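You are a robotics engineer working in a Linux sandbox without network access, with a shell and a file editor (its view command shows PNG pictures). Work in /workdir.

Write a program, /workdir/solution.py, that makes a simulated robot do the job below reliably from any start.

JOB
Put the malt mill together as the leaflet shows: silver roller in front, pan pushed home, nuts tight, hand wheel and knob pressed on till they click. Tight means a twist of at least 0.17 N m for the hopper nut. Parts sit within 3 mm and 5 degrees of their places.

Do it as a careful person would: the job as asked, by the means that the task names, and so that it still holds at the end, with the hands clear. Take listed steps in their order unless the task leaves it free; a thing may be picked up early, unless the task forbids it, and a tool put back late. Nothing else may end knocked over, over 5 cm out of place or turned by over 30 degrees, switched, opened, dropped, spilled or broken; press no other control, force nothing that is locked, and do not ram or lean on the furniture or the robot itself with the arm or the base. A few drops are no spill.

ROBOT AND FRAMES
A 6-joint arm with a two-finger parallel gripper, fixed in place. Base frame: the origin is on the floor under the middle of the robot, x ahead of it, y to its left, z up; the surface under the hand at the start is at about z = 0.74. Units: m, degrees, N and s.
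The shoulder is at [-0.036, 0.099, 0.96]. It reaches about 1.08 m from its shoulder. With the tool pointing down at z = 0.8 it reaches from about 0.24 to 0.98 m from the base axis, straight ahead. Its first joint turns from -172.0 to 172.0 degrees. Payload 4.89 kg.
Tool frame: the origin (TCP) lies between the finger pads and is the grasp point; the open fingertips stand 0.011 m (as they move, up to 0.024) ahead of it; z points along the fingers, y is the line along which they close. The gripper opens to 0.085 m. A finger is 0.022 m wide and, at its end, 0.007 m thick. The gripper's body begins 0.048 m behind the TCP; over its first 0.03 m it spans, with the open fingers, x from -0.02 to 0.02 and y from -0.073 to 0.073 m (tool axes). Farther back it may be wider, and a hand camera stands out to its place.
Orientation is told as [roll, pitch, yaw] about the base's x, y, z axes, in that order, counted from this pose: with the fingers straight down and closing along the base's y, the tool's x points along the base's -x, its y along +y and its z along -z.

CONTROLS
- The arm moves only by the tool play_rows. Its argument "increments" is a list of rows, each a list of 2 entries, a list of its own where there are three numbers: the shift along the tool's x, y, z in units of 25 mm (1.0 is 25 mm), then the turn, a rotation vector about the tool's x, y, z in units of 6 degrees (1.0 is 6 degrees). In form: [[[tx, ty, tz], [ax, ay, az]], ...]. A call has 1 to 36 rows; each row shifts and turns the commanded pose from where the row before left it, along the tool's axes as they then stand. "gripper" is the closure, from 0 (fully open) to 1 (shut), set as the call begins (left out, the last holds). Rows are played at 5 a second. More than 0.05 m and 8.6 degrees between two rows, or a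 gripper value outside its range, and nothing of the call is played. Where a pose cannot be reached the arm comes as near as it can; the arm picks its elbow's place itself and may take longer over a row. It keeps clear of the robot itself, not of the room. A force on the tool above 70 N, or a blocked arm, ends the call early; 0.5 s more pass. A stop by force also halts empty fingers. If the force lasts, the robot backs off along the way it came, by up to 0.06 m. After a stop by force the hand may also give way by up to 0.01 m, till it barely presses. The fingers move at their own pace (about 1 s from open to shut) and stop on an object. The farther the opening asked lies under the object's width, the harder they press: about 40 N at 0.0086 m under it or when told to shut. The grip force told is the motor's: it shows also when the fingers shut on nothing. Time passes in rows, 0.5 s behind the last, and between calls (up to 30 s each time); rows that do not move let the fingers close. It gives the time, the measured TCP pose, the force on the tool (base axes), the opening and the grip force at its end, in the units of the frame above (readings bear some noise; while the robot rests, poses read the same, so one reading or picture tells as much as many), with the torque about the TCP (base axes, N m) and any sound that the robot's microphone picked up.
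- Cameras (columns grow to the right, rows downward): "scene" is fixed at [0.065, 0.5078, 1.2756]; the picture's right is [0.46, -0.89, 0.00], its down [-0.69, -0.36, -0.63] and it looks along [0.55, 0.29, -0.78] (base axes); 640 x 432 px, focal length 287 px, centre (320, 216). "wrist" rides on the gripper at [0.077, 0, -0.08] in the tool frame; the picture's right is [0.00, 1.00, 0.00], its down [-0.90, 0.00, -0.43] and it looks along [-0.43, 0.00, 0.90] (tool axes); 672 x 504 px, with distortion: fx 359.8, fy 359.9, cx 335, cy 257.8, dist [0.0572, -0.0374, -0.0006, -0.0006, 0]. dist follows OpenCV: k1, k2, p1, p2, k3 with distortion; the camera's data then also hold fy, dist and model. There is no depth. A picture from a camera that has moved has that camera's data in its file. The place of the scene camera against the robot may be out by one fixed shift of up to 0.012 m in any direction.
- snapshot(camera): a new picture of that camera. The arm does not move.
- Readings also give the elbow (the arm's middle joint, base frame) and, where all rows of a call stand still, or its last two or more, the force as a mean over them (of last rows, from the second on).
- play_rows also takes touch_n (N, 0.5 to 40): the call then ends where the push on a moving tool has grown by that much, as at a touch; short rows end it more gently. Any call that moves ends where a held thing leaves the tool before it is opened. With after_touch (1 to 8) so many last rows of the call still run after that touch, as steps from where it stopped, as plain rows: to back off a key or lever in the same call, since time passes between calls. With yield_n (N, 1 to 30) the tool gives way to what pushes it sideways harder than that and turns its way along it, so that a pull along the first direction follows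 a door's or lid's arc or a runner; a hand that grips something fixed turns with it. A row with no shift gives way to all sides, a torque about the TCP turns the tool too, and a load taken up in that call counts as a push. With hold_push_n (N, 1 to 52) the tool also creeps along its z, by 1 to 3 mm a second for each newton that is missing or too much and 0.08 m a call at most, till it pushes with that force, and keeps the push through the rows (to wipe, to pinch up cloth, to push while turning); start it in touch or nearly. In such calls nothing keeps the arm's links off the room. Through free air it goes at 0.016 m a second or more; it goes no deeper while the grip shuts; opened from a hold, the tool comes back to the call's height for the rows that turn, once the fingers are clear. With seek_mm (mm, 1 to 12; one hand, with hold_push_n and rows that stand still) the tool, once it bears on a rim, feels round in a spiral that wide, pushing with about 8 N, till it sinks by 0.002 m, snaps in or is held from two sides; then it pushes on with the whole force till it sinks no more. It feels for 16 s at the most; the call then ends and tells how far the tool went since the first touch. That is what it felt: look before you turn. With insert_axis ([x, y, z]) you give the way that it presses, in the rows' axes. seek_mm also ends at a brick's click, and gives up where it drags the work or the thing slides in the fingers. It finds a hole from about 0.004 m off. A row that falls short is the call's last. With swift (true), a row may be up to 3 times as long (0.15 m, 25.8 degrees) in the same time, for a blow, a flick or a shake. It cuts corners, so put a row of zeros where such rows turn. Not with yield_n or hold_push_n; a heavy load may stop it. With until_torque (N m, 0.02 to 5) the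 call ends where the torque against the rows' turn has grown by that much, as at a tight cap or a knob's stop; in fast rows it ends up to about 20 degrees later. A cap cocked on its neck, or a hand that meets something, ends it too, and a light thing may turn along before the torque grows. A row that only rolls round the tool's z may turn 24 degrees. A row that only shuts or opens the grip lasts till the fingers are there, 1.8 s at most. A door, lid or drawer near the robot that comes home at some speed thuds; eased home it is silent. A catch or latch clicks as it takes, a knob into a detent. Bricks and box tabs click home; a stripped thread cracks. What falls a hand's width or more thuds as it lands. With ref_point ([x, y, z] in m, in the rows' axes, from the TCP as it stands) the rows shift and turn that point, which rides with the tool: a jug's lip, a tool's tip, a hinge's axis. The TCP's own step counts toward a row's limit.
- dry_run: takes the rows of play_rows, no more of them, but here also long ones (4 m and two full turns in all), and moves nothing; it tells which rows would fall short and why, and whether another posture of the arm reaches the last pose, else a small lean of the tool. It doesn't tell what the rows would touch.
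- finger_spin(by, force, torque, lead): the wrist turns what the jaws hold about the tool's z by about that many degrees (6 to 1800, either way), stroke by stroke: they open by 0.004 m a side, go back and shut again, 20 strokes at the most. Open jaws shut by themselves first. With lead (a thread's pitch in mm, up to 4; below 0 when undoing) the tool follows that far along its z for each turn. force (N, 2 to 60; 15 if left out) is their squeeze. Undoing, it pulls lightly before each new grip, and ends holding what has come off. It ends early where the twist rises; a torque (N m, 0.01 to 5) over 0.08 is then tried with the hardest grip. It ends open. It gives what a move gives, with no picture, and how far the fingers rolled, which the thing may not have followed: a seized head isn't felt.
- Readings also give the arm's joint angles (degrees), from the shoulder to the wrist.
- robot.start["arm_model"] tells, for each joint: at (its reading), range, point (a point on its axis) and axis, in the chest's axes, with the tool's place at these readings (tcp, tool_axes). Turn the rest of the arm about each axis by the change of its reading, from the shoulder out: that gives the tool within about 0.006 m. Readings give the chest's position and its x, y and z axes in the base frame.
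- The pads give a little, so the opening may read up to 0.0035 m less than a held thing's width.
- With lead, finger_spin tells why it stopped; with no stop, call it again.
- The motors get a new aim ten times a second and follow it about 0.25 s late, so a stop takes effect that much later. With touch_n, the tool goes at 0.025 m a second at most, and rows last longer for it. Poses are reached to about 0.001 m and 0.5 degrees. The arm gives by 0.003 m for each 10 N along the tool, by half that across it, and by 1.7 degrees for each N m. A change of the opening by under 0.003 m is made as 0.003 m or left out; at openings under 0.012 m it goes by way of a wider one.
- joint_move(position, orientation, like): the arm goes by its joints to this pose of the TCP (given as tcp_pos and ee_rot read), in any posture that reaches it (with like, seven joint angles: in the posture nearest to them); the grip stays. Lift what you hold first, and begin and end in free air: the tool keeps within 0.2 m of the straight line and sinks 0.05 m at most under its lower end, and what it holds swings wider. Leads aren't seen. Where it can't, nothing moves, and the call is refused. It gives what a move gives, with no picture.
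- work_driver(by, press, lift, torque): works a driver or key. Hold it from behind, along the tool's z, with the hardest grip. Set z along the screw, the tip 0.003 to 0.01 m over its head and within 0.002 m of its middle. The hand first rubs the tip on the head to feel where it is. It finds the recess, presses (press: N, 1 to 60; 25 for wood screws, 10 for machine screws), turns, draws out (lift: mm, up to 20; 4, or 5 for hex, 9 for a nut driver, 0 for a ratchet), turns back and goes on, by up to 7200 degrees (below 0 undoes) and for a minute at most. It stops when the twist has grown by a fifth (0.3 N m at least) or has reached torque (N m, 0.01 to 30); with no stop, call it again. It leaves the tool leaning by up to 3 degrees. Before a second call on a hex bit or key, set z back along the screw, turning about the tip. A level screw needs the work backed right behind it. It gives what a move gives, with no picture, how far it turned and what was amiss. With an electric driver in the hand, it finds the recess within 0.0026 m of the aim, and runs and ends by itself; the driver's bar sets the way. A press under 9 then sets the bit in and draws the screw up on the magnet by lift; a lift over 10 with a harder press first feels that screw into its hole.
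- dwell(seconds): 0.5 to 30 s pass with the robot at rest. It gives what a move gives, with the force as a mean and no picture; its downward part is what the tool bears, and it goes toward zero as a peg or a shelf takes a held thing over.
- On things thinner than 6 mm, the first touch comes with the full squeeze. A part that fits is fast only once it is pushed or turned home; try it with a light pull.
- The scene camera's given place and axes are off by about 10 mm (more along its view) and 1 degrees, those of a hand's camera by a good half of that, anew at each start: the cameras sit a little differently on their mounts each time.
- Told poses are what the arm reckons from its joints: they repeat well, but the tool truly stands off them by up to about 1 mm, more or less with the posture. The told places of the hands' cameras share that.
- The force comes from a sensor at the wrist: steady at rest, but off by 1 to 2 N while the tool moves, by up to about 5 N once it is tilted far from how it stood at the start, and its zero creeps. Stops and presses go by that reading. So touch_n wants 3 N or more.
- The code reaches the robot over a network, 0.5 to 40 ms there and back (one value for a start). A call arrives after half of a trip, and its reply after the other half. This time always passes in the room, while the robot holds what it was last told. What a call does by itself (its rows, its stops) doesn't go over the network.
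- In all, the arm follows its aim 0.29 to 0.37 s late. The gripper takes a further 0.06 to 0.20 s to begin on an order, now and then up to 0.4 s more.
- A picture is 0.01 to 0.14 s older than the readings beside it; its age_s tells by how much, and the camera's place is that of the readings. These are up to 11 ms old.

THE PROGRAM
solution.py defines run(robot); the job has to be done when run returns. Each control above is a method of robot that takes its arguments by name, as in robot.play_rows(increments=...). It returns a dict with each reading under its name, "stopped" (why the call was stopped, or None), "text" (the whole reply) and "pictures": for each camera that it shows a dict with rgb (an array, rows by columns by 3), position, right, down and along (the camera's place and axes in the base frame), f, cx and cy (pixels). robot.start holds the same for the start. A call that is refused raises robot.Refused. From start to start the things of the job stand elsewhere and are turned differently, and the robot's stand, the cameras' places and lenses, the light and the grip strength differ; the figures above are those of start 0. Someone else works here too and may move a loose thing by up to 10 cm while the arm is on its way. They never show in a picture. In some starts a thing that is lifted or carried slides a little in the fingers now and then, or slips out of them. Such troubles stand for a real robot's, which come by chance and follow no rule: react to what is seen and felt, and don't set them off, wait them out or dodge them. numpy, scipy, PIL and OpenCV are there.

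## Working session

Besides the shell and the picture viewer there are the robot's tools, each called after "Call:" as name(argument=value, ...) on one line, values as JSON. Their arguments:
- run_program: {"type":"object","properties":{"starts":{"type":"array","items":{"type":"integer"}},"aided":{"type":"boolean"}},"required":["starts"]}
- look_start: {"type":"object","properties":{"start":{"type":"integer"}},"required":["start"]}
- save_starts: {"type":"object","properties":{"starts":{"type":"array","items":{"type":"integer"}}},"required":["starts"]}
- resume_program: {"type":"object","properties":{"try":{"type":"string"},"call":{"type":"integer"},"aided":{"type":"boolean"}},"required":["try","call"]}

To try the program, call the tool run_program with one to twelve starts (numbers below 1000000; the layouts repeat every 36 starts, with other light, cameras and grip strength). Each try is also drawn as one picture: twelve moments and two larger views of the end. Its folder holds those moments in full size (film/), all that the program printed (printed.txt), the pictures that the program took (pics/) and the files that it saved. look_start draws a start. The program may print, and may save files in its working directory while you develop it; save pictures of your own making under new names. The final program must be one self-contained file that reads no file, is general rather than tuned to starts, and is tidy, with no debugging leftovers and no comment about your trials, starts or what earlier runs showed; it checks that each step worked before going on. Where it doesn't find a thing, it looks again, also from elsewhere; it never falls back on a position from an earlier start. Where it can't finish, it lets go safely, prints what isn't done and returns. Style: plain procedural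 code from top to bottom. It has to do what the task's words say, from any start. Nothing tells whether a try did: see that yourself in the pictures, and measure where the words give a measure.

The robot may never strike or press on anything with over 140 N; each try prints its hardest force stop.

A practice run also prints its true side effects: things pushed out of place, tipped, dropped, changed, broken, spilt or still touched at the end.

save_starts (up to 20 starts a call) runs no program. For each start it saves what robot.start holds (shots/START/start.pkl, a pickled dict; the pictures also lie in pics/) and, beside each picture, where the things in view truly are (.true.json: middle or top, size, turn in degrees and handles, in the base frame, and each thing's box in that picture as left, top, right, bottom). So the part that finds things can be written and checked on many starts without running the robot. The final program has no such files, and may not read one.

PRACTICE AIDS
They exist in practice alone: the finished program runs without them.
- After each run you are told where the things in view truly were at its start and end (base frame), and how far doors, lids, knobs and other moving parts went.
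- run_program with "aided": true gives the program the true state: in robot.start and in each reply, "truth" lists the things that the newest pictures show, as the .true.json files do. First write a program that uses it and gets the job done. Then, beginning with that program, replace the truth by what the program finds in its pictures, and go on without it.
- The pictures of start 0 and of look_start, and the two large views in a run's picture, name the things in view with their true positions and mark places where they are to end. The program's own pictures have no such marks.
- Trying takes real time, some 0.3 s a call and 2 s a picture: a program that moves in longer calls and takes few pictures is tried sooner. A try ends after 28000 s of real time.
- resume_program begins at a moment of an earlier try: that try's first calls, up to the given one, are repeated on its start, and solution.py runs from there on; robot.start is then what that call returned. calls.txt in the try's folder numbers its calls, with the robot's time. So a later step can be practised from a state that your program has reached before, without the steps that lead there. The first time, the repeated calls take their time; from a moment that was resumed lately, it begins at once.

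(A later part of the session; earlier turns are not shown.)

```bash
cd /workdir && cat dev/src/35_view.py dev/src/40_things.py dev/src/50_find.py
```

```text
def outline(view, body, pose):
    """The convex outline of a solid in a picture, in sixteenths of a pixel, or None."""
    pixels = project(view, apply(pose, body.corners))
    pixels = pixels[pixels[:, 0] > -999]
    return cv2.convexHull((16 * pixels).astype(np.int32)) if len(pixels) > 2 else None


def silhouette(view, placed, grow=0):
    """A mask of the pixels that the (model, pose) pairs cover."""
    mask = np.zeros(view.smooth.shape[:2], np.uint8)
    for part, pose in placed:
        for body in part.solids:
            hull = outline(view, body, pose)
            if hull is not None:
                cv2.fillConvexPoly(mask, hull, 1, shift=4)
    return cv2.dilate(mask, np.ones((2 * grow + 1, 2 * grow + 1), np.uint8)) > 0


def make_view(picture):
    told = shift(*picture['position'])
    told[:3, :3] = Rotation.from_matrix(np.c_[picture['right'], picture['down'], picture['along']]).as_matrix()
    smooth = cv2.GaussianBlur(picture['rgb'].astype(np.float32), (0, 0), 0.6)
    grain = np.linalg.norm(np.diff(cv2.blur(smooth, (1, 3)), axis=1), axis=2)
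    focal = np.array([picture['f'], picture.get('fy', picture['f'])], float)
    return SimpleNamespace(told=told, pose=told, told_focal=focal, focal=focal, smooth=smooth,
                           centre=np.array([picture['cx'], picture['cy']], float),
                           dist=np.array(picture.get('dist', np.zeros(5)), float), hand=[],
                           free=np.ones(smooth.shape[:2], bool), noise=max(np.percentile(grain, 35), 0.5))


def mount(view):
    """Give a wrist view the camera's calibration."""
    view.pose, view.focal = view.told @ now.mount, view.told_focal * now.zoom


def look():
    """A picture from the wrist camera."""
    view = make_view(now.robot.snapshot(camera='wrist')['pictures']['wrist'])
    view.hand = [(hand_model(round(now.opening)), now.tool)]
    if now.held is not None:
        view.hand.append((now.held.model, now.tool @ now.in_hand))
    mount(view)
    return view


def in_the_way(thing=None):
    """Model and pose of everything else that stands about."""
    return [(other.model, other.pose) for other in now.things
            if other is not thing and other is not now.held and other.pose is not None]


def mill():
    """Model and pose of the frame and of all that is mounted on it."""
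    return [(thing.model, thing.pose) for thing in now.things if thing.on_mill is not None and thing.pose is not None]


def calibrate(views, reaches):
    """Fit the camera's mount and focal length together with the frame's place on the table."""
    frame = now.frame
    spread = np.r_[[0.008] * 3, [0.012] * 3, 0.003, 0.03, 0.03, 0.003, 0.1]
    for reach in reaches:
        known = np.r_[now.mount[:3, 3], np.radians(rotation_vector(now.mount)), now.zoom - 1,
                      0, 0, frame.pose[2, 3] - TABLE_HEIGHT, 0]
        matrix, vector = np.eye(11), -known / spread
        for view in views:
            mount(view)
            points, tangents = visible_edges(view, frame.model, frame.pose, in_the_way(frame))
            if len(points) > 15:
                pixels, normals, offsets, strength = measure_edges(view, frame.pose, points, tangents, reach)
                weights = 0.1 * edge_weights(view, offsets, strength, reach)
                placed = apply(frame.pose, points)
                jacobian = spread * np.c_[-edge_jacobian(view, placed, normals, view.pose),
                                          ((pixels - view.centre) * normals).sum(1),
                                          edge_jacobian(view, placed, normals, frame.pose)[:, [0, 1, 2, 5]]]
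                matrix += jacobian.T @ (jacobian * weights[:, None])
                vector += jacobian.T @ (weights * offsets)
        step = np.linalg.solve(matrix, vector) * spread
        now.mount, now.zoom = now.mount @ twist(step[:6]), now.zoom + step[6]
        frame.pose = frame.pose @ twist(np.r_[step[7:10], 0, 0, step[10]])
    now.table = frame.pose[2, 3]
    for view in views:
        mount(view)


# ---------------------------------------------------------------- the things and their grasps

ALL_LEANS = range(-180, 180, 15)
ALONG_X, ALONG_Y, ALONG_Z = turn(EZ, 90), np.eye(4), turn(EX, 90)
HALF_TURNS = [np.eye(4), turn(EZ, 180)]
ANY_TURN = [turn(EZ, angle) for angle in range(0, 360, 15)]
ANY_ROLL = [shift(z=16 * MM) @ turn(EX, angle) @ shift(z=-16 * MM) for angle in range(0, 360, 5)]


def at(x=0.0, y=0.0, z=0.0):
    """A shift in millimetres."""
    return shift(x * MM, y * MM, z * MM)


def pinches(point, across, width, depths, leans=ALL_LEANS, cost=0.0):
    """Grasps at a point of a part that close along the y axis of the turn `across`.

    The fingers lean about the closing axis, and their tips pass the point by one of the depths.
    """
    return [SimpleNamespace(width=width, cost=cost + 0.3 * rank,
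                            pose=at(*point) @ across @ turn(EY, lean) @ FINGERS_DOWN @ flip
                            @ at(z=depth - fingertip(width)))
            for lean in leans for flip in HALF_TURNS for rank, depth in enumerate(depths)]


def rim_pinches(points, thickness, depth=5):
    """Grasps that take a plate by its two faces."""
    return [grasp for point in points for grasp in pinches(point, ALONG_Z, thickness, (depth,), cost=1.0)]


def upright(poses):
    return [pose for pose in poses if pose[2, 2] > 0.999]


def new_thing(name, part, alike=(np.eye(4),), seat=None, fitting=(), shifting=()):
    """alike: turns that leave it the same; fitting and shifting: grasps to mount and to move it."""
    seats = [] if seat is None else [seat @ same for same in alike]
    return SimpleNamespace(name=name, model=part, alike=alike, seats=seats, rests=[np.eye(4)],
                           fitting=list(fitting), shifting=list(shifting), pose=None, on_mill=None)


def mill_parts():
    """The parts in the leaflet's order, each with its seat in the frame."""
    parts = [new_thing('pan', pan_model(), seat=at(0, -2, 12),
                       fitting=pinches((0, -65, 28), ALONG_X, 10.8, (12,), (-15, -32)),
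                       shifting=pinches((0, -65, 28), ALONG_X, 10.8, (10,)) + pinches((0, 0, 26), ALONG_X, 54.6, (12, 4))
                       + pinches((0, 48.8, 33), ALONG_Y, 2.4, (6,), cost=1.0))]
    for name, colour, y, end in ('black roller', 'black', SLOT_Y, 180), ('silver roller', 'pale', -SLOT_Y, 0):
        parts.append(new_thing(name, roller_model(colour), ANY_ROLL, at(0, y, SHAFT_Z - 16) @ turn(EZ, end),
                               pinches((0, 0, 16), ALONG_Y, 32, (8,), (-15, 0, 15)),
                               pinches((0, 0, 16), ALONG_Y, 32, (7, 3), range(-45, 46, 15))))
        parts[-1].rests = [at(), at(z=6)]
    for side in SIDES:
        parts.append(new_thing('keeper', keeper_model(), HALF_TURNS, at(side * STUD_X, 0, CHEEK_TOP - 21.5),
                               pinches((0, 0, 26), ALONG_X, 22, (3,), (0,)),
                               pinches((0, 0, 25), ALONG_X, 22, (9, 3))
                               + pinches((0, 0, 25.5), ALONG_Y, 68, (7, 3), cost=0.5)
                               + rim_pinches([(0, 17, 15)], 29) + rim_pinches([(0, 31, 25.5)], 8)))
    parts.append(new_thing('hopper', hopper_model(), HALF_TURNS, at(z=CHEEK_TOP + 8),
                           pinches((0, 0, 62), ALONG_X, 54, (14,), (0,)),
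                           pinches((0, 0, 60), ALONG_X, 54, (12, 4)) + pinches((0, 25, 60), ALONG_X, 54, (10,), cost=0.2)
                           + pinches((0, 48.6, 64), ALONG_Y, 2.8, (5,), cost=0.5)
                           + pinches((60, 0, 2), ALONG_Y, 48, (6,), cost=1.0)))
    for side in SIDES:
        parts.append(new_thing('nut', nut_model(), ANY_TURN, at(side * STUD_X, 0, CHEEK_TOP + 12),
                               pinches((0, 0, 16), ALONG_Y, 25, (7,), (0,))[:1],
                               pinches((0, 0, 16), ALONG_Y, 25, (7, 3))))
        parts[-1].seats = [parts[-1].seats[0] @ turn(EZ, 90 + 90 * side)]
    parts.append(new_thing('guard', guard_model(), HALF_TURNS, at(z=163.3),
                           pinches((0, 0, 15), ALONG_Y, 11.2, (8,), (0,)),
                           pinches((0, 0, 17), ALONG_Y, 11.2, (8, 3)) + pinches((0, 0, 17), ALONG_X, 14.4, (8, 3))
                           + pinches((0, 36, 2), ALONG_X, 45, (5,), cost=1.0)
                           + rim_pinches([(0, 42, 1.7), (16, 36, 1.7), (-16, 36, 1.7)], 3.5)))
    all_round = [turn(EZ, angle) for angle in range(0, 180, 30)]
    parts.append(new_thing('lid', lid_model(), HALF_TURNS, at(z=189),
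                           [grasp for across in all_round for grasp in pinches((0, 0, 19), across, 18, (7,), (0,))],
                           [grasp for across in all_round for grasp in pinches((0, 0, 22), across, 18, (7, 3))]
                           + pinches((0, 36, 7.5), ALONG_X, 56, (5,), cost=1.0)
                           + rim_pinches([(0, 41, 4.5), (18, 25, 4.5), (-18, 25, 4.5)], 9)))
    parts.append(new_thing('knob', knob_model(), ANY_TURN, at(-85, SLOT_Y, SHAFT_Z) @ turn(EY, -90),
                           pinches((0, 0, 18), ALONG_Y, 28, (8,), (45,)), pinches((0, 0, 15), ALONG_Y, 28, (8, 3))))
    parts.append(new_thing('hand wheel', wheel_model(), seat=at(85, -SLOT_Y, SHAFT_Z) @ turn(EY, 90),
                           fitting=pinches((0, 0, 24), ALONG_Y, 22, (7,), (-45,)),
                           shifting=[grasp for across in all_round for grasp in pinches((0, 0, 23), across, 22, (10, 5))]
                           + rim_pinches([(-30, 0, 4.5), (-8, 29, 4.5), (-8, -29, 4.5)], 9)))
    return parts


def mill_frame():
    cheeks = [grasp for side in SIDES for grasp in pinches((side * 54, 0, 100), ALONG_X, 50, (18,), (0,))]
    frame = new_thing('frame', frame_model(), shifting=cheeks)
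    frame.on_mill = np.eye(4)
    return frame


def place_frame(pose):
    """Note where the frame is, with all that is mounted on it."""
    for thing in now.things:
        if thing.on_mill is not None:
            thing.pose = pose @ thing.on_mill


# ---------------------------------------------------------------- finding things

CELL = 4 * MM
LAYERS = np.array([0, 5, 12, 21, 30, 42, 58, 74, 95, 113]) * MM


def ramp(values, low, high):
    return np.clip((values - low) / (high - low), 0, 1)


def tints(view):
    """Logarithms of red over green, of blue over green and of green."""
    red, green, blue = np.log(cv2.blur(view.smooth, (3, 3)) + 4).transpose(2, 0, 1)
    return red - green, blue - green, green


def largest_patch(mask):
    labels, count = ndimage.label(ndimage.binary_opening(mask, iterations=2))
    return labels == 1 + np.argmax(np.bincount(labels.ravel())[1:]) if count else labels > 0


def green_spot(view):
    """Where the largest green patch of a picture stands on the table, or None."""
    redness, blueness, _ = tints(view)
    rows, columns = np.nonzero(largest_patch((redness < -0.3) & (blueness < 0.03)))
    if len(rows) < 300:
        return None
    spot = on_table(view, np.c_[columns.mean(), rows.mean()], 0.06)[0]
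    return spot if outward(spot)[1] < 1.1 else None


def table_tint(view, spot):
    """The median tint of the table round a spot."""
    points = np.vstack([ring(radius, shift(*spot[:2], TABLE_HEIGHT))[0] for radius in (0.12, 0.15, 0.18, 0.21)])
    pixels = project(view, points)
    return np.median(sample(np.dstack(tints(view)[:2]), pixels[in_picture(view, pixels), None])[:, 0], axis=0)


def on_table(view, pixels, z=0.0):
    """Where the lines of sight through pixels come down to a height over the table."""
    rays = np.c_[(pixels - view.centre) / view.focal, np.ones(len(pixels))] @ view.pose[:3, :3].T
    return view.pose[:3, 3] + rays * (now.table + z - view.pose[2, 3]) / np.minimum(rays[:, 2:], -0.01)


def colour_maps(view, masked):
    """How much each pixel looks like each of the colours, and last whether it counts at all."""
    redness, blueness, light = tints(view)
    u, v = redness - now.tint[0], blueness - now.tint[1]
    shown = ~silhouette(view, view.hand + masked, 3)
    if now.outline is not None:
        coarse = np.mgrid[1.5:shown.shape[1]:4, 1.5:shown.shape[0]:4].T
        inside = inside_by(now.outline, on_table(view, coarse.reshape(-1, 2))).reshape(coarse.shape[:2])
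        shown &= cv2.resize(inside, shown.shape[::-1]) > 0
    like_table = 1 - ramp(np.hypot(u, v), 0.07, 0.12)
    light = light - np.median(light[like_table > 0.5] if like_table.max() > 0.5 else light)
    green = ramp(-u, 0.12, 0.25) * ramp(-v, 0.08, 0.18)
    red = ramp(u, 0.3, 0.42) * ramp(u + v, 0.0, 0.15)
    yellow = ramp(-v, 0.28, 0.42) * ramp(u, 0.0, 0.1) * (1 - red)
    grey = (1 - green) * (1 - red) * (1 - yellow)
    pale = grey * np.maximum(1 - like_table, ramp(light, 0.2, 0.4)) * ramp(light, -1.1, -0.6)
    black = grey * np.maximum((1 - like_table) * ramp(-light, 0.15, 0.5), ramp(-light, 0.8, 1.1))
    table = like_table * (1 - black) * (1 - pale)
    slope = np.linalg.norm(cv2.morphologyEx(view.smooth, cv2.MORPH_GRADIENT, np.ones((3, 3))), axis=2)
    edge = cv2.blur(cv2.dilate(ramp(slope - 6 * view.noise, 8, 45), np.ones((3, 3))), (3, 3))
    maps = np.dstack([table, green, yellow, red, pale, black, edge, 1 - table, np.ones_like(u)])
    doubtful = pale * black * silhouette(view, mill())
    return (maps * (shown * (1 - doubtful))[..., None]).astype(np.float32)


def make_chart(views, centre, reach, layers=LAYERS, masked=()):
    """The views' mean colours in layers of cells over the table, and where any view shows it bare."""
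    steps = np.arange(-reach, reach, CELL)
    cells = np.dstack(np.meshgrid(centre[0] + steps, centre[1] + steps, now.table, indexing='ij'))
    total = np.zeros((len(layers), *cells.shape[:2], len(COLOURS) + 1), np.float32)
    bare = np.zeros(cells.shape[:2], np.float32)
    for view in views:
        colours = colour_maps(view, list(masked))
        for k, z in enumerate(layers):
            pixels = project(view, cells.reshape(-1, 3) + z * EZ).reshape(*bare.shape, 2).astype(np.float32)
            layer = cv2.remap(colours, pixels, None, cv2.INTER_NEAREST)
            total[k] += layer
            bare = bare if k else np.maximum(bare, layer[..., 0])
    return SimpleNamespace(cells=cells, bare=bare, colours=total[..., :-1] / np.maximum(total[..., -1:], 1),
                           witnesses=total[..., -1])


def note_table(views, centre):
    """Note the table's outline, and the room that it and the robot's stand leave the arm."""
    now.outline = None
    chart = make_chart(views, centre, 0.9, [0.0])
    points = chart.cells[largest_patch(chart.bare > 0.6)][:, :2]
    if len(points) < 500:
        raise Failed('the table is not in view')
    now.outline = ConvexHull(points).equations
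    now.room = ConvexHull(np.vstack([points, ring(0.3, shift(*SHOULDER))[0][:, :2]])).equations


def footprint_rim(part, pose):
    """Points on the table just outside what a part covers."""
    reach = int(np.linalg.norm(part.size) / CELL) + 4
    covered = np.zeros((2 * reach + 1, 2 * reach + 1), np.uint8)
    for body in part.solids:
        corners = (16 * (apply(pose, body.corners)[:, 1::-1] / CELL + reach)).astype(np.int32)
        cv2.fillConvexPoly(covered, cv2.convexHull(corners), 1, shift=4)
    rim = ndimage.distance_transform_edt(covered == 0)
    return (np.argwhere((rim > 0.5) & (rim < 2.5)) - reach) @ np.eye(2, 3) * CELL


def template(thing, rest):
    """Points (x, y, layer, colour, weight) on a thing's faces, on its upper edges and round its foot."""
    part = thing.model
    upper = part.edge[~hidden(part.solids, part.edge, apply(inverse(rest), EZ))]
    groups = [(apply(rest, part.face), part.colour, part.weight), (apply(rest, upper), COLOURS.index('edge'), 1),
              (footprint_rim(part, rest), 0, 1)]
    for points, colour, weight in groups:
        rows = np.column_stack(np.broadcast_arrays(*points.T[:2], np.abs(points[:, 2:] - LAYERS).argmin(axis=1),
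                                                   colour, weight))
        rows = rows[(points[:, 2] < LAYERS[-1] + CELL) & ((points[:, 1] < 0.04) | (thing.name != 'leaflet'))]
        yield rows[np.unique(np.linspace(0, len(rows) - 1, 90).astype(int))]


def likely_poses(thing, chart):
    """Scores and poses at which a thing's colours and edges fit the chart with bare table round it."""
    size, colours = len(chart.bare), chart.colours.copy()
    colours[0, :, :, 0] = chart.bare
    if now.rest.pose is not None and 'roller' in thing.name:
        beside = depth_outside(now.rest.model.bound, apply(inverse(now.rest.pose), chart.cells.reshape(-1, 3)))
        colours[0, beside.reshape(size, size) < 2 * CELL, 0] = 1
    spots = ndimage.binary_dilation(colours[LAYERS < thing.model.size[2] + CELL, :, :, -1].max(axis=0) > 0.5)
    spots[spots] = inside_by(now.outline, chart.cells[spots]) > 0.2 * min(thing.model.size)
    spots &= ndimage.binary_dilation(chart.bare > 0.5, iterations=24)
    flat, places, found = np.flatnonzero(spots)[:, None], chart.cells[spots], []

    def mean_under(rows, yaw):
        cells = np.round(rows[:, :2] @ turn(EZ, -yaw)[:2, :2] / CELL) @ (size, 1) + rows[:, 2] * size ** 2
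        index = flat * len(COLOURS) + (cells * len(COLOURS) + rows[:, 3]).astype(int)
        return colours.take(index, mode='clip') @ (rows[:, 4] / rows[:, 4].sum()).astype(np.float32)

    for rest in thing.rests if spots.any() else ():
        faces, edges, rim = template(thing, rest)
        for yaw in np.arange(0, 360 / len(upright(thing.alike)), min(15, 1.2 / max(thing.model.size))):
            scores = mean_under(faces, yaw) ** 0.6 * (0.2 + 0.8 * mean_under(edges, yaw)) * mean_under(rim, yaw)
            for _ in range(5):
                best = scores.argmax()
                found.append((scores[best], shift(*places[best]) @ turn(EZ, yaw) @ rest))
                scores[np.linalg.norm(places - places[best], axis=1) < 0.03] = 0
    return sorted(found, key=lambda item: -item[0])


def overlaps(thing, pose):
    """Whether a thing at a pose would stand where another is known to be."""
    points = apply(pose, thing.model.face)
    return any((depth_outside(other.model.bound, apply(inverse(other.pose), points)) < -MM).mean() > 0.1
               for other in now.things if other is not thing and other is not now.held and other.pose is not None
               and not ('roller' in thing.name + other.name and 'rest' in (thing.name, other.name)))


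def turned_apart(thing, poses, pose):
    """The angles between some poses of a thing and another, up to the thing's symmetry."""
    traces = np.einsum('nij,kij->nk', np.array(poses)[:, :3, :3], (pose @ np.array(thing.alike))[:, :3, :3])
    return np.degrees(np.arccos(np.clip((traces.max(axis=1) - 1) / 2, -1, 1)))


def displacement(thing, a, b):
    """How far a thing at one pose sticks out of the space that it takes at another."""
    corners = apply(inverse(b) @ a, np.vstack([body.corners for body in thing.model.solids]))
    return np.min([distance_outside(body, corners) for body in thing.model.solids], axis=0).max()


def scattered(thing, pose, spread, count):
    """Poses scattered round one by a spread of shifts and of turns about the thing's middle."""
    steps = now.chance.normal(size=(count, 6)) * np.r_[spread[:3], np.radians(spread[3:])]
    middle = shift(*apply(pose, thing.model.middle))
    return middle @ np.array([twist(step) for step in steps]) @ inverse(middle) @ pose


def fit_widely(views, thing, pose, spread):
    """Fit from a pose and, while the edges match poorly, from others round it."""
    best = fit(views, thing.model, pose, spread, others=in_the_way(thing))
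    for _ in range(16):
        if best[1] < 0.85:
            start = scattered(thing, best[0], spread, 1)[0]
            found = fit(views, thing.model, start, spread, others=in_the_way(thing))
            best = found if found[1] > best[1] + 0.05 else best
    return best


def best_views(views, thing, pose, count):
    """The views that show most of a thing at a pose."""
    def shown(view):
        share = seen(view, thing.model, pose, thing.model.edge[::5], in_the_way(thing)).mean()
        return share / np.linalg.norm(view.pose[:3, 3] - pose[:3, 3]) ** 0.4
    return sorted(views, key=shown)[-count:]


def identify(thing, views, chart):
    """The upright pose at which a thing's colours and edges match the views best, or None."""
    tried, best = [], (0.0, None)
    for score, pose in likely_poses(thing, chart):
        if len(tried) == 20 or score < 0.1 or best[0] > score + 0.85:
            break
        apart = [np.linalg.norm(apply(pose - old, thing.model.middle)) for old in tried]
        alike = [way < 0.015 and turned_apart(thing, [old], pose)[0] < 25 for way, old in zip(apart, tried)]
        if any(alike) or sum(way < 0.05 for way in apart) > 4 or overlaps(thing, pose):
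            continue
        tried.append(pose)
        pose, share = fit(best_views(views, thing, pose, 3), thing.model, pose, ROUGHLY, (10, 8, 6, 4, 3, 2),
                          in_the_way(thing))
        LOG('      ', thing.name, '%.2f %.2f' % (score, share), _r(pose[:3, 3] / MM, 0), round(heading(pose[:3, 0])))
        if share > 0.4 and score + 1.5 * share > best[0]:
            best = score + 1.5 * share, pose
    if best[1] is None:
        return None
    views = best_views(views, thing, best[1], 4)
    pose = fit(views, thing.model, turned_right(views, thing, best[1]), ROUGHLY, (4, 3), in_the_way(thing))[0]
    return fit(views, thing.model, levelled(thing, pose), ON_TABLE, (3, 2), in_the_way(thing))[0]


def levelled(thing, pose):
    """The nearest pose in which a thing stands upright on the table or on the rollers' rest."""
    pose = max((pose @ same for same in thing.alike), key=lambda same: round(same[2, 2], 6))
    height = min((now.table + rest[2, 3] for rest in thing.rests), key=lambda z: abs(z - pose[2, 3]))
    return shift(*pose[:2, 3], height) @ turn(EZ, heading(pose[:3, 0]))


def odd_share(views, thing, pose):
    """How well the views show those edges of a thing that a half turn would leave in the air."""
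    hits = [[False] * 10]
    for view in views:
        points, tangents = visible_edges(view, thing.model, pose, in_the_way(thing))
        odd = np.min([depth_outside(body, points * (-1, -1, 1)) for body in thing.model.solids], axis=0) > MM
        if odd.any():
            hits.append(on_edge(view, *measure_edges(view, pose, points[odd], tangents[odd], 2)[2:]))
    return np.concatenate(hits).mean()


def turned_right(views, thing, pose):
    """The pose turned so that the thing's wall, handle or collar is where the views show it."""
    turns = range(0, 360, 4 if thing.name == 'hand wheel' else 180)
    if thing.name in ('frame', 'pan', 'black roller', 'silver roller', 'hand wheel'):
        LOG('      odd', thing.name, _r([odd_share(views, thing, pose @ turn(EZ, a)) for a in (0, 180)], 2))
        return max((pose @ turn(EZ, angle) for angle in turns), key=lambda p: odd_share(views, thing, p))
    return pose


def find_frame(views, spot):
    """Where the frame stands near a spot, as far as an uncalibrated camera tells; or None."""
    frame = now.frame
    clearest = best_views(views, frame, shift(*spot), 1)
    likely = likely_poses(frame, make_chart(views, spot, 0.26))[:8]
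    fits = [fit(clearest, frame.model, pose, UNCALIBRATED, (14, 10, 8, 6, 4, 3)) for _, pose in likely]
    LOG('      frame', [(_r(a[0], 2), _r(b[1], 2)) for a, b in zip(likely, fits)])
    pose, share = max(fits, key=lambda found: found[1], default=(None, 0))
    return shift(*pose[:2, 3], now.table) @ turn(EZ, heading(pose[:3, 0])) if share > 0.4 else None
```

```bash
cd /workdir && cat dev/src/52_stray.py dev/src/55_survey.py dev/src/60_plan.py dev/src/65_frame.py
```

```text
# ---------------------------------------------------------------- things that lie any way up

GRID = 48
HEIGHTS = np.arange(0.01, 0.24, 0.012)


def lookalikes(thing):
    """Model and pose of those solids of the other things that share a colour with a thing."""
    colours = ['mixed'] + [body.colour for body in thing.model.solids]
    return [(SimpleNamespace(solids=[body for body in other.solids if body.colour in colours]), pose)
            for other, pose in in_the_way(thing)]


def stray_spots(thing, views, centre, reach):
    """The middles of the patches in a thing's main colour that no other thing accounts for."""
    chart = make_chart(views, centre, reach, HEIGHTS, lookalikes(thing))
    points = chart.cells + HEIGHTS[:, None, None, None] * EZ
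    width = np.median(thing.model.size)
    match = chart.colours[..., COLOURS.index(thing.model.solids[0].colour)] ** 2 * np.minimum(chart.witnesses / 2, 1)
    match = ndimage.gaussian_filter(match, 0.3 * width / np.array([0.012, CELL, CELL]), mode='nearest')
    beside_mill = np.linalg.norm(chart.cells - now.frame.pose[:3, 3], axis=2) > 0.12
    match[(HEIGHTS > width / 2 + 0.02)[:, None, None] & beside_mill] = 0
    spots, least = [], max(0.3 * match.max(), 0.04)
    while len(spots) < 6 and match.max() > least:
        spots.append(points.reshape(-1, 3)[match.argmax()])
        LOG('      stray', thing.name, _r(spots[-1] / MM, 0), '%.2f' % match.max())
        match[np.linalg.norm(points - spots[-1], axis=3) < 0.03 + max(thing.model.size) / 2] = 0
    return spots


def patch_round(view, thing, spot):
    """A coarse window of a view round a spot: where it shows a thing's colours, and where it counts."""
    colours = colour_maps(view, lookalikes(thing))
    half = (np.linalg.norm(thing.model.size) / 2 + 0.015) * view.focal[0] / np.linalg.norm(view.pose[:3, 3] - spot)
    corner, cell = project(view, spot[None])[0] - half, 2 * half / GRID
    pixels = (corner + (np.mgrid[:GRID, :GRID].T + 0.5) * cell).astype(np.float32)
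    window = cv2.remap(cv2.GaussianBlur(colours, (0, 0), 0.3 * cell), pixels, None, cv2.INTER_NEAREST)
    return SimpleNamespace(view=view, corner=corner, cell=cell, counts=0.3 + 0.7 * window[..., -1].ravel(),
                           shows=window[..., np.unique(thing.model.colour)].sum(axis=2).ravel())


def cover(patches, thing, poses):
    """How well a thing at each of the poses covers the patches' colours and nothing else."""
    placed = thing.model.skin @ poses[:, :3, :3].transpose(0, 2, 1) + poses[:, None, :3, 3]
    both, either = 0.0, 1e-6
    for patch in patches:
        cells = ((project(patch.view, placed.reshape(-1, 3)) - patch.corner) / patch.cell).astype(int)
        covered = np.zeros((len(poses), GRID * GRID), np.float32)
        np.put_along_axis(covered, (cells.clip(0, GRID - 1) @ (1, GRID)).reshape(len(poses), -1), 1, axis=1)
        both += covered @ patch.shows
        either += covered @ (patch.counts - patch.shows) + patch.shows.sum()
    return both / either


def above_table(thing, poses):
    poses[:, 2, 3] = np.maximum(poses[:, 2, 3], now.table - (poses[:, 2, :3] @ thing.model.corners.T).min(axis=1))
    return poses


def best_cover(patches, thing, pose, scales):
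    """Improve a pose's cover by trying others round it, nearer and nearer."""
    for scale in scales:
        spread = scale * np.repeat([0.08 * max(thing.model.size), 12], 3)
        poses = above_table(thing, np.vstack([[pose], scattered(thing, pose, spread, 40)]))
        pose = poses[cover(patches, thing, poses).argmax()]
    return pose


def covering_poses(patches, thing, spot):
    """Poses, turned in all ways, at which a thing covers its colours round a spot."""
    for _ in range(2):
        poses = above_table(thing, scattered(thing, shift(*spot - thing.model.middle), (0, 0, 0, 180, 180, 180), 1200))
        scores = cover(patches, thing, poses)
        spot = apply(best_cover(patches, thing, poses[scores.argmax()], (1.5, 1, 1, 0.5)), thing.model.middle)
    found = []
    while scores.max() > 0 and len(found) < 16:
        found.append(best_cover(patches, thing, poses[scores.argmax()], (0.8, 0.6, 0.4, 0.3, 0.2, 0.1)))
        scores[turned_apart(thing, poses, poses[scores.argmax()]) < 30] = 0
    return found


def can_rest(thing, pose):
    """Whether a thing at a pose bears on something, and sinks neither into the table nor into the mill."""
    spheres, others = part_spheres(thing.model, pose), [other for other in now.things if other is not thing]
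    fixed = [other for other in others if other.on_mill is not None or other.name == 'leaflet']
    height = spheres[:, 2].min() - now.table
    return min(height, distance_to(fixed, spheres)) > -4 * MM and min(height, distance_to(others, spheres)) < 5 * MM


def pose_in(views, thing, spot, guesses=()):
    """The pose that suits the views best, among some guesses and all turns round a spot, and its merit."""
    patches = [patch_round(view, thing, spot) for view in views]

    def merit(found):
        return found[1] + 0.5 * cover(patches, thing, found[0][None])[0] if can_rest(thing, found[0]) else 0.0

    fits = [fit(views, thing.model, pose, ANYHOW, (10, 7, 5, 3, 2), in_the_way(thing))
            for pose in list(guesses) + covering_poses(patches, thing, spot)]
    if not fits:
        return None, 0.0
    best = max(fits, key=merit)
    best = max(best, fit_widely(views, thing, turned_right(views, thing, best[0]), ANYHOW), key=merit)
    pose = best[0]
    LOG('      poses', thing.name, _r(sorted(map(merit, fits), reverse=True)[:5], 2), '%.2f' % merit(best), _r(apply(inverse(now.frame.pose) @ pose, thing.model.middle) / MM, 0), 'share %.2f' % best[1], 'tilt %.0f' % angle_between(pose[:3, 2], EZ))
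    if displacement(thing, pose, levelled(thing, pose)) < 3 * MM:
        pose = fit(views, thing.model, levelled(thing, pose), ON_TABLE, (3, 2), in_the_way(thing))[0]
    return pose, merit(best)


# ---------------------------------------------------------------- looking round

SEARCH_ORDER = ('leaflet', 'pan', 'hand wheel', 'guard', 'lid', 'rest', 'hopper', 'black roller', 'silver roller',
                'keeper', 'knob', 'nut')
OVERVIEW = [(0, 0.5, 0.39), (-20, 0.5, 0.39), (-36, 0.52, 0.39), (-24, 0.72, 0.34), (0, 0.72, 0.34),
            (20, 0.72, 0.34), (36, 0.72, 0.34), (40, 0.52, 0.39), (20, 0.5, 0.39)]
ROUND_THE_FRAME = [(0.35, 0, 60), (0.24, -50, 45), (0.22, -115, 64), (0.25, 0, 30), (0.24, 50, 45), (0.22, 115, 64)]


def look_from(tool):
    """A list with the picture from a tool pose; empty where the arm has no way there."""
    if clearance(tool, FULL_OPENING) < 0.01:
        return []
    try:
        travel(tool)
    except Failed:
        return []
    if now.opening < FULL_OPENING - 5:
        set_fingers(FULL_OPENING)
    return [look()]


def look_at(point, distance, side, dip):
    return look_from(camera_aim(point, distance, outward(point)[0] + side, dip))


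def overview(spot, aside=0):
    """Pictures of the whole table from above; they tell the arm how much room it has as it goes."""
    views = []
    for side, radius, height in OVERVIEW:
        views += look_from(polar(outward(spot)[0] + side + aside, radius, now.table + height) @ FINGERS_DOWN)
        if now.tint is None and views:
            now.tint = table_tint(views[0], spot)
        note_table(now.views + views, spot)
    return views


def spot_frame():
    """Roughly where the frame is: from the fixed camera, or else by a sweep of the hand's."""
    spot = green_spot(make_view(now.robot.start['pictures']['scene']))
    for side in 0, -35, 35, -70, 70:
        if spot is None:
            views = look_from(polar(outward(now.robot.start['tcp_pos'])[0] + side, 0.5, 1.13) @ FINGERS_DOWN)
            spot = green_spot(views[0]) if views else None
    if spot is None:
        raise Failed('the frame is nowhere to be seen')
    return spot


def identify_loose(views, names=SEARCH_ORDER):
    """Find all the things of these names that are not yet on the mill."""
    loose = [thing for name in names for thing in now.things if thing.name == name and thing.on_mill is None]
    for thing in loose:
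        thing.pose = None
    chart = make_chart(views, now.frame.pose[:3, 3], 0.76, masked=mill())
    for thing in loose:
        thing.pose = identify(thing, views, chart)


def survey():
    """Find the frame, calibrate the camera on it and find everything else."""
    frame, spot = now.frame, spot_frame()
    for aside in 0, 10:
        now.views += overview(spot, aside)
        frame.pose = find_frame(now.views, spot)
        if frame.pose is not None:
            break
    else:
        raise Failed('the frame was not found')
    calibrate(now.views, (14, 12, 10, 8, 6, 4, 3))
    frame.pose = turned_right(now.views, frame, frame.pose)
    identify_loose(now.views, ['leaflet'])
    for place in ROUND_THE_FRAME:
        now.views += look_at(apply(frame.pose, frame.model.middle), *place)
        calibrate(now.views, (10, 7, 5, 3))
    frame.pose = turned_right(now.views, frame, frame.pose)
    calibrate(now.views, (3, 2, 2))
    note_table(now.views, spot)
    identify_loose(now.views)
    if any(thing.pose is None for thing in now.things):
        identify_loose(now.views + overview(spot, -10))


def views_round(spot, distance):
    """Pictures of a spot from three sides, as far as the arm gets to them."""
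    views = []
    for choices in ((-50, 55), (-30, 45), (-30, 65)), ((0, 75), (0, 55), (0, 35)), ((50, 55), (30, 45), (30, 65)):
        views += next(filter(None, (look_at(spot, distance, side, dip) for side, dip in choices)), [])
    return views


def examine(thing, guess):
    """How a thing lies at about a guessed pose, from close views; None where it is not there."""
    spot, distance = apply(guess, thing.model.middle), 0.19 + max(thing.model.size) / 2
    views = views_round(spot, distance)
    if len(views) < 2:
        views += views_round(spot, distance + 0.1)
    pose, share = pose_in(views, thing, spot, [guess]) if views else (None, 0.0)
    return pose if share > 0.5 else None


def find_in(views, thing, centre, reach):
    """Examine the likeliest of the places round a centre where the views hint at a thing."""
    standing = identify(thing, views, make_chart(views, centre, reach, masked=mill()))
    hints = [] if standing is None else [(apply(standing, thing.model.middle), [standing])]
    hints += [(spot, []) for spot in stray_spots(thing, views, centre, reach)]
    found = [pose_in(best_views(views, thing, shift(*spot), 3), thing, spot, guesses) for spot, guesses in hints]
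    guesses = [pose for pose, share in sorted(found, key=lambda result: -result[1])[:3] if share > 0.35]
    return next((pose for pose in (examine(thing, guess) for guess in guesses) if pose is not None), None)


def search(thing):
    """Find a thing anew: round where it was last known, and then over the whole table."""
    last, thing.pose, middle = thing.pose, None, now.frame.pose[:3, 3]
    if last is not None:
        spot = np.r_[last[:2, 3], now.table + 0.03]
        thing.pose = find_in(views_round(spot, 0.38), thing, spot, 0.28)
    for aside in 5, -8:
        if thing.pose is None:
            views = overview(middle, aside)
            identify_loose(views, [name for name in SEARCH_ORDER[1:] if name != thing.name])
            thing.pose = find_in(views, thing, middle, 0.76)
    if thing.pose is None:
        raise Failed('the %s was not found' % thing.name)


def check_mill(view, guide):
    """Refine the mill's place on the frame or on a mounted part; tells whether the view shows it there."""
    pose, share = fit([view], guide.model, guide.pose, ON_TABLE, others=in_the_way(guide))
    if share > 0.4:
        place_frame(pose @ inverse(guide.on_mill))
    return share > 0.4


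def find_mill():
    """Make sure of where the mill stands, from its front."""
    frame = now.frame
    views = look_at(apply(frame.pose, frame.model.middle), 0.28, 0, 50)
    if views and check_mill(views[0], frame):
        return
    last, views = frame.pose, views_round(frame.pose[:3, 3], 0.38)
    for thing in now.things:
        thing.pose = None if thing.on_mill is not None else thing.pose
    pose = identify(frame, views, make_chart(views, last[:3, 3], 0.28))
    place_frame(last if pose is None else pose)
    if pose is None:
        raise Failed('the frame was not found again')


# ---------------------------------------------------------------- choosing grasps and places

STAND_OFF = 0.07


def wide_open(grasp):
    return min(grasp.width + 18, FULL_OPENING)


def ajar(grasp):
    return min(grasp.width + 8, FULL_OPENING)


def strain(tool):
    """How awkward a tool pose is for the arm; infinite out of reach."""
    lean = angle_between(tool[:3, 2], -EZ)
    joints = joints_for(tool) if lean < 66 else None
    if joints is None or joints_for(tool @ shift(z=-STAND_OFF)) is None:
        return np.inf
    return (lean / 45) ** 2 + 0.4 * (joints[5] / 150) ** 2 + max(30 - joints[2], 0) / 15 + \
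        max(abs(joints[4] - 90) - 50, 0) / 15


def hand_room(thing, pose, grasp, opening):
    """The clearance of the hand on its way to a grasp of a thing at a pose."""
    room = 0.04
    for back in 0.0, 0.02, 0.045, STAND_OFF:
        hand = hand_model(round(opening)).spheres
        own = distance_to([SimpleNamespace(model=thing.model, pose=shift(z=back) @ inverse(grasp.pose))], hand)
        room = min(room, clearance(pose @ grasp.pose @ shift(z=-back), opening, but=[thing]),
                   0.04 if own > 0.8 * MM else -1.0)
        if room < 0:
            break
    return room


def easiest_pose(thing, poses, grasp, opening):
    """The cost of a grasp at whichever of the thing's poses suits it best, and that pose."""
    costs = [strain(pose @ grasp.pose) for pose in poses]
    best = np.inf, None
    for index in np.argsort(costs):
        if costs[index] >= best[0]:
            break
        room = hand_room(thing, poses[index], grasp, opening)
        cost = costs[index] + max(0.008 - room, 0) / 0.008
        if room > MM and cost < best[0]:
            best = cost, poses[index]
    return best


def best_grasp(thing, grasps, source, targets):
    """The easiest grasp that takes a thing from a pose to one of the targets, or None."""
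    best = None
    for grasp in grasps:
        taking, origin = easiest_pose(thing, [source @ same for same in thing.alike], grasp, wide_open(grasp))
        if origin is None or (best is not None and taking + grasp.cost >= best.cost):
            continue
        leaving, goal = easiest_pose(thing, targets, grasp, ajar(grasp))
        if goal is not None and (best is None or taking + leaving + grasp.cost < best.cost):
            best = SimpleNamespace(grasp=grasp, origin=origin, goal=goal, cost=taking + leaving + grasp.cost)
    return best


# ---------------------------------------------------------------- placing the frame

def frame_places():
    """Poses for the frame with its open front towards the robot, the nearest and handiest first."""
    frame, places = now.frame, []
    for x in np.arange(-0.14, 0.141, 0.02):
        for y in np.arange(-0.14, 0.141, 0.02):
            spot = frame.pose[:3, 3] + (x, y, 0)
            direction, radius = outward(spot)
            for askew in 0, -15, 15, -30, 30:
                cost = np.hypot(x, y) / 0.05 + (askew / 25) ** 2 + max(radius - 0.7, 0) / 0.025
                pose = shift(*spot) @ turn(EZ, direction + askew - 90)
                if 0.55 < radius < 0.81 and inside_by(now.outline, apply(pose, frame.model.corners)).min() > 0.03:
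                    places.append((cost, pose))
    return [pose for _, pose in sorted(places, key=lambda place: place[0])]


def suits_frame(pose, margin):
    """Whether the frame has room at a pose, and the hand can work round it there."""
    frame = now.frame
    if distance_to([thing for thing in now.things if thing is not frame], part_spheres(frame.model, pose)) < margin:
        return False
    for part in now.parts:
        ignored = [frame] + ([part] if part.name == 'pan' else now.parts)
        tools = ((pose @ seat @ grasp.pose, grasp) for seat in part.seats for grasp in part.fitting)
        if not any(strain(tool) < 3 and clearance(tool, ajar(grasp), ignored) > 0.006 for tool, grasp in tools):
            return False
    return True


def plan_frame(frame):
    """A move that turns the frame's front towards the robot, or None."""
    places = frame_places()
    for margin, farthest in (0.03, 0.78), (0.015, 0.78), (0.008, 0.81):
        for pose in places:
            if outward(pose[:3, 3])[1] < farthest and suits_frame(pose, margin):
                plan = best_grasp(frame, frame.shifting, frame.pose, [pose])
                if plan is not None:
                    return plan
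    return None


def face_frame(frame):
    """Stand the frame so that its front looks towards the robot, moving parts that crowd it if need be."""
    direction, radius = outward(frame.pose[:3, 3])
    if abs(wrap(heading(frame.pose[:3, 1]) - direction)) < 30 and radius < 0.76 and suits_frame(frame.pose, 0.0):
        return
    found = [part for part in now.parts if part.pose is not None]
    for part in sorted(found, key=lambda part: gap(part.pose, frame.pose)[0]):
        plan = plan_frame(frame)
        if plan is not None:
            take(frame, plan)
            set_down(plan.goal)
            find_mill()
            return
        move_aside(part)
    raise Failed('there is no room to turn the frame')
```

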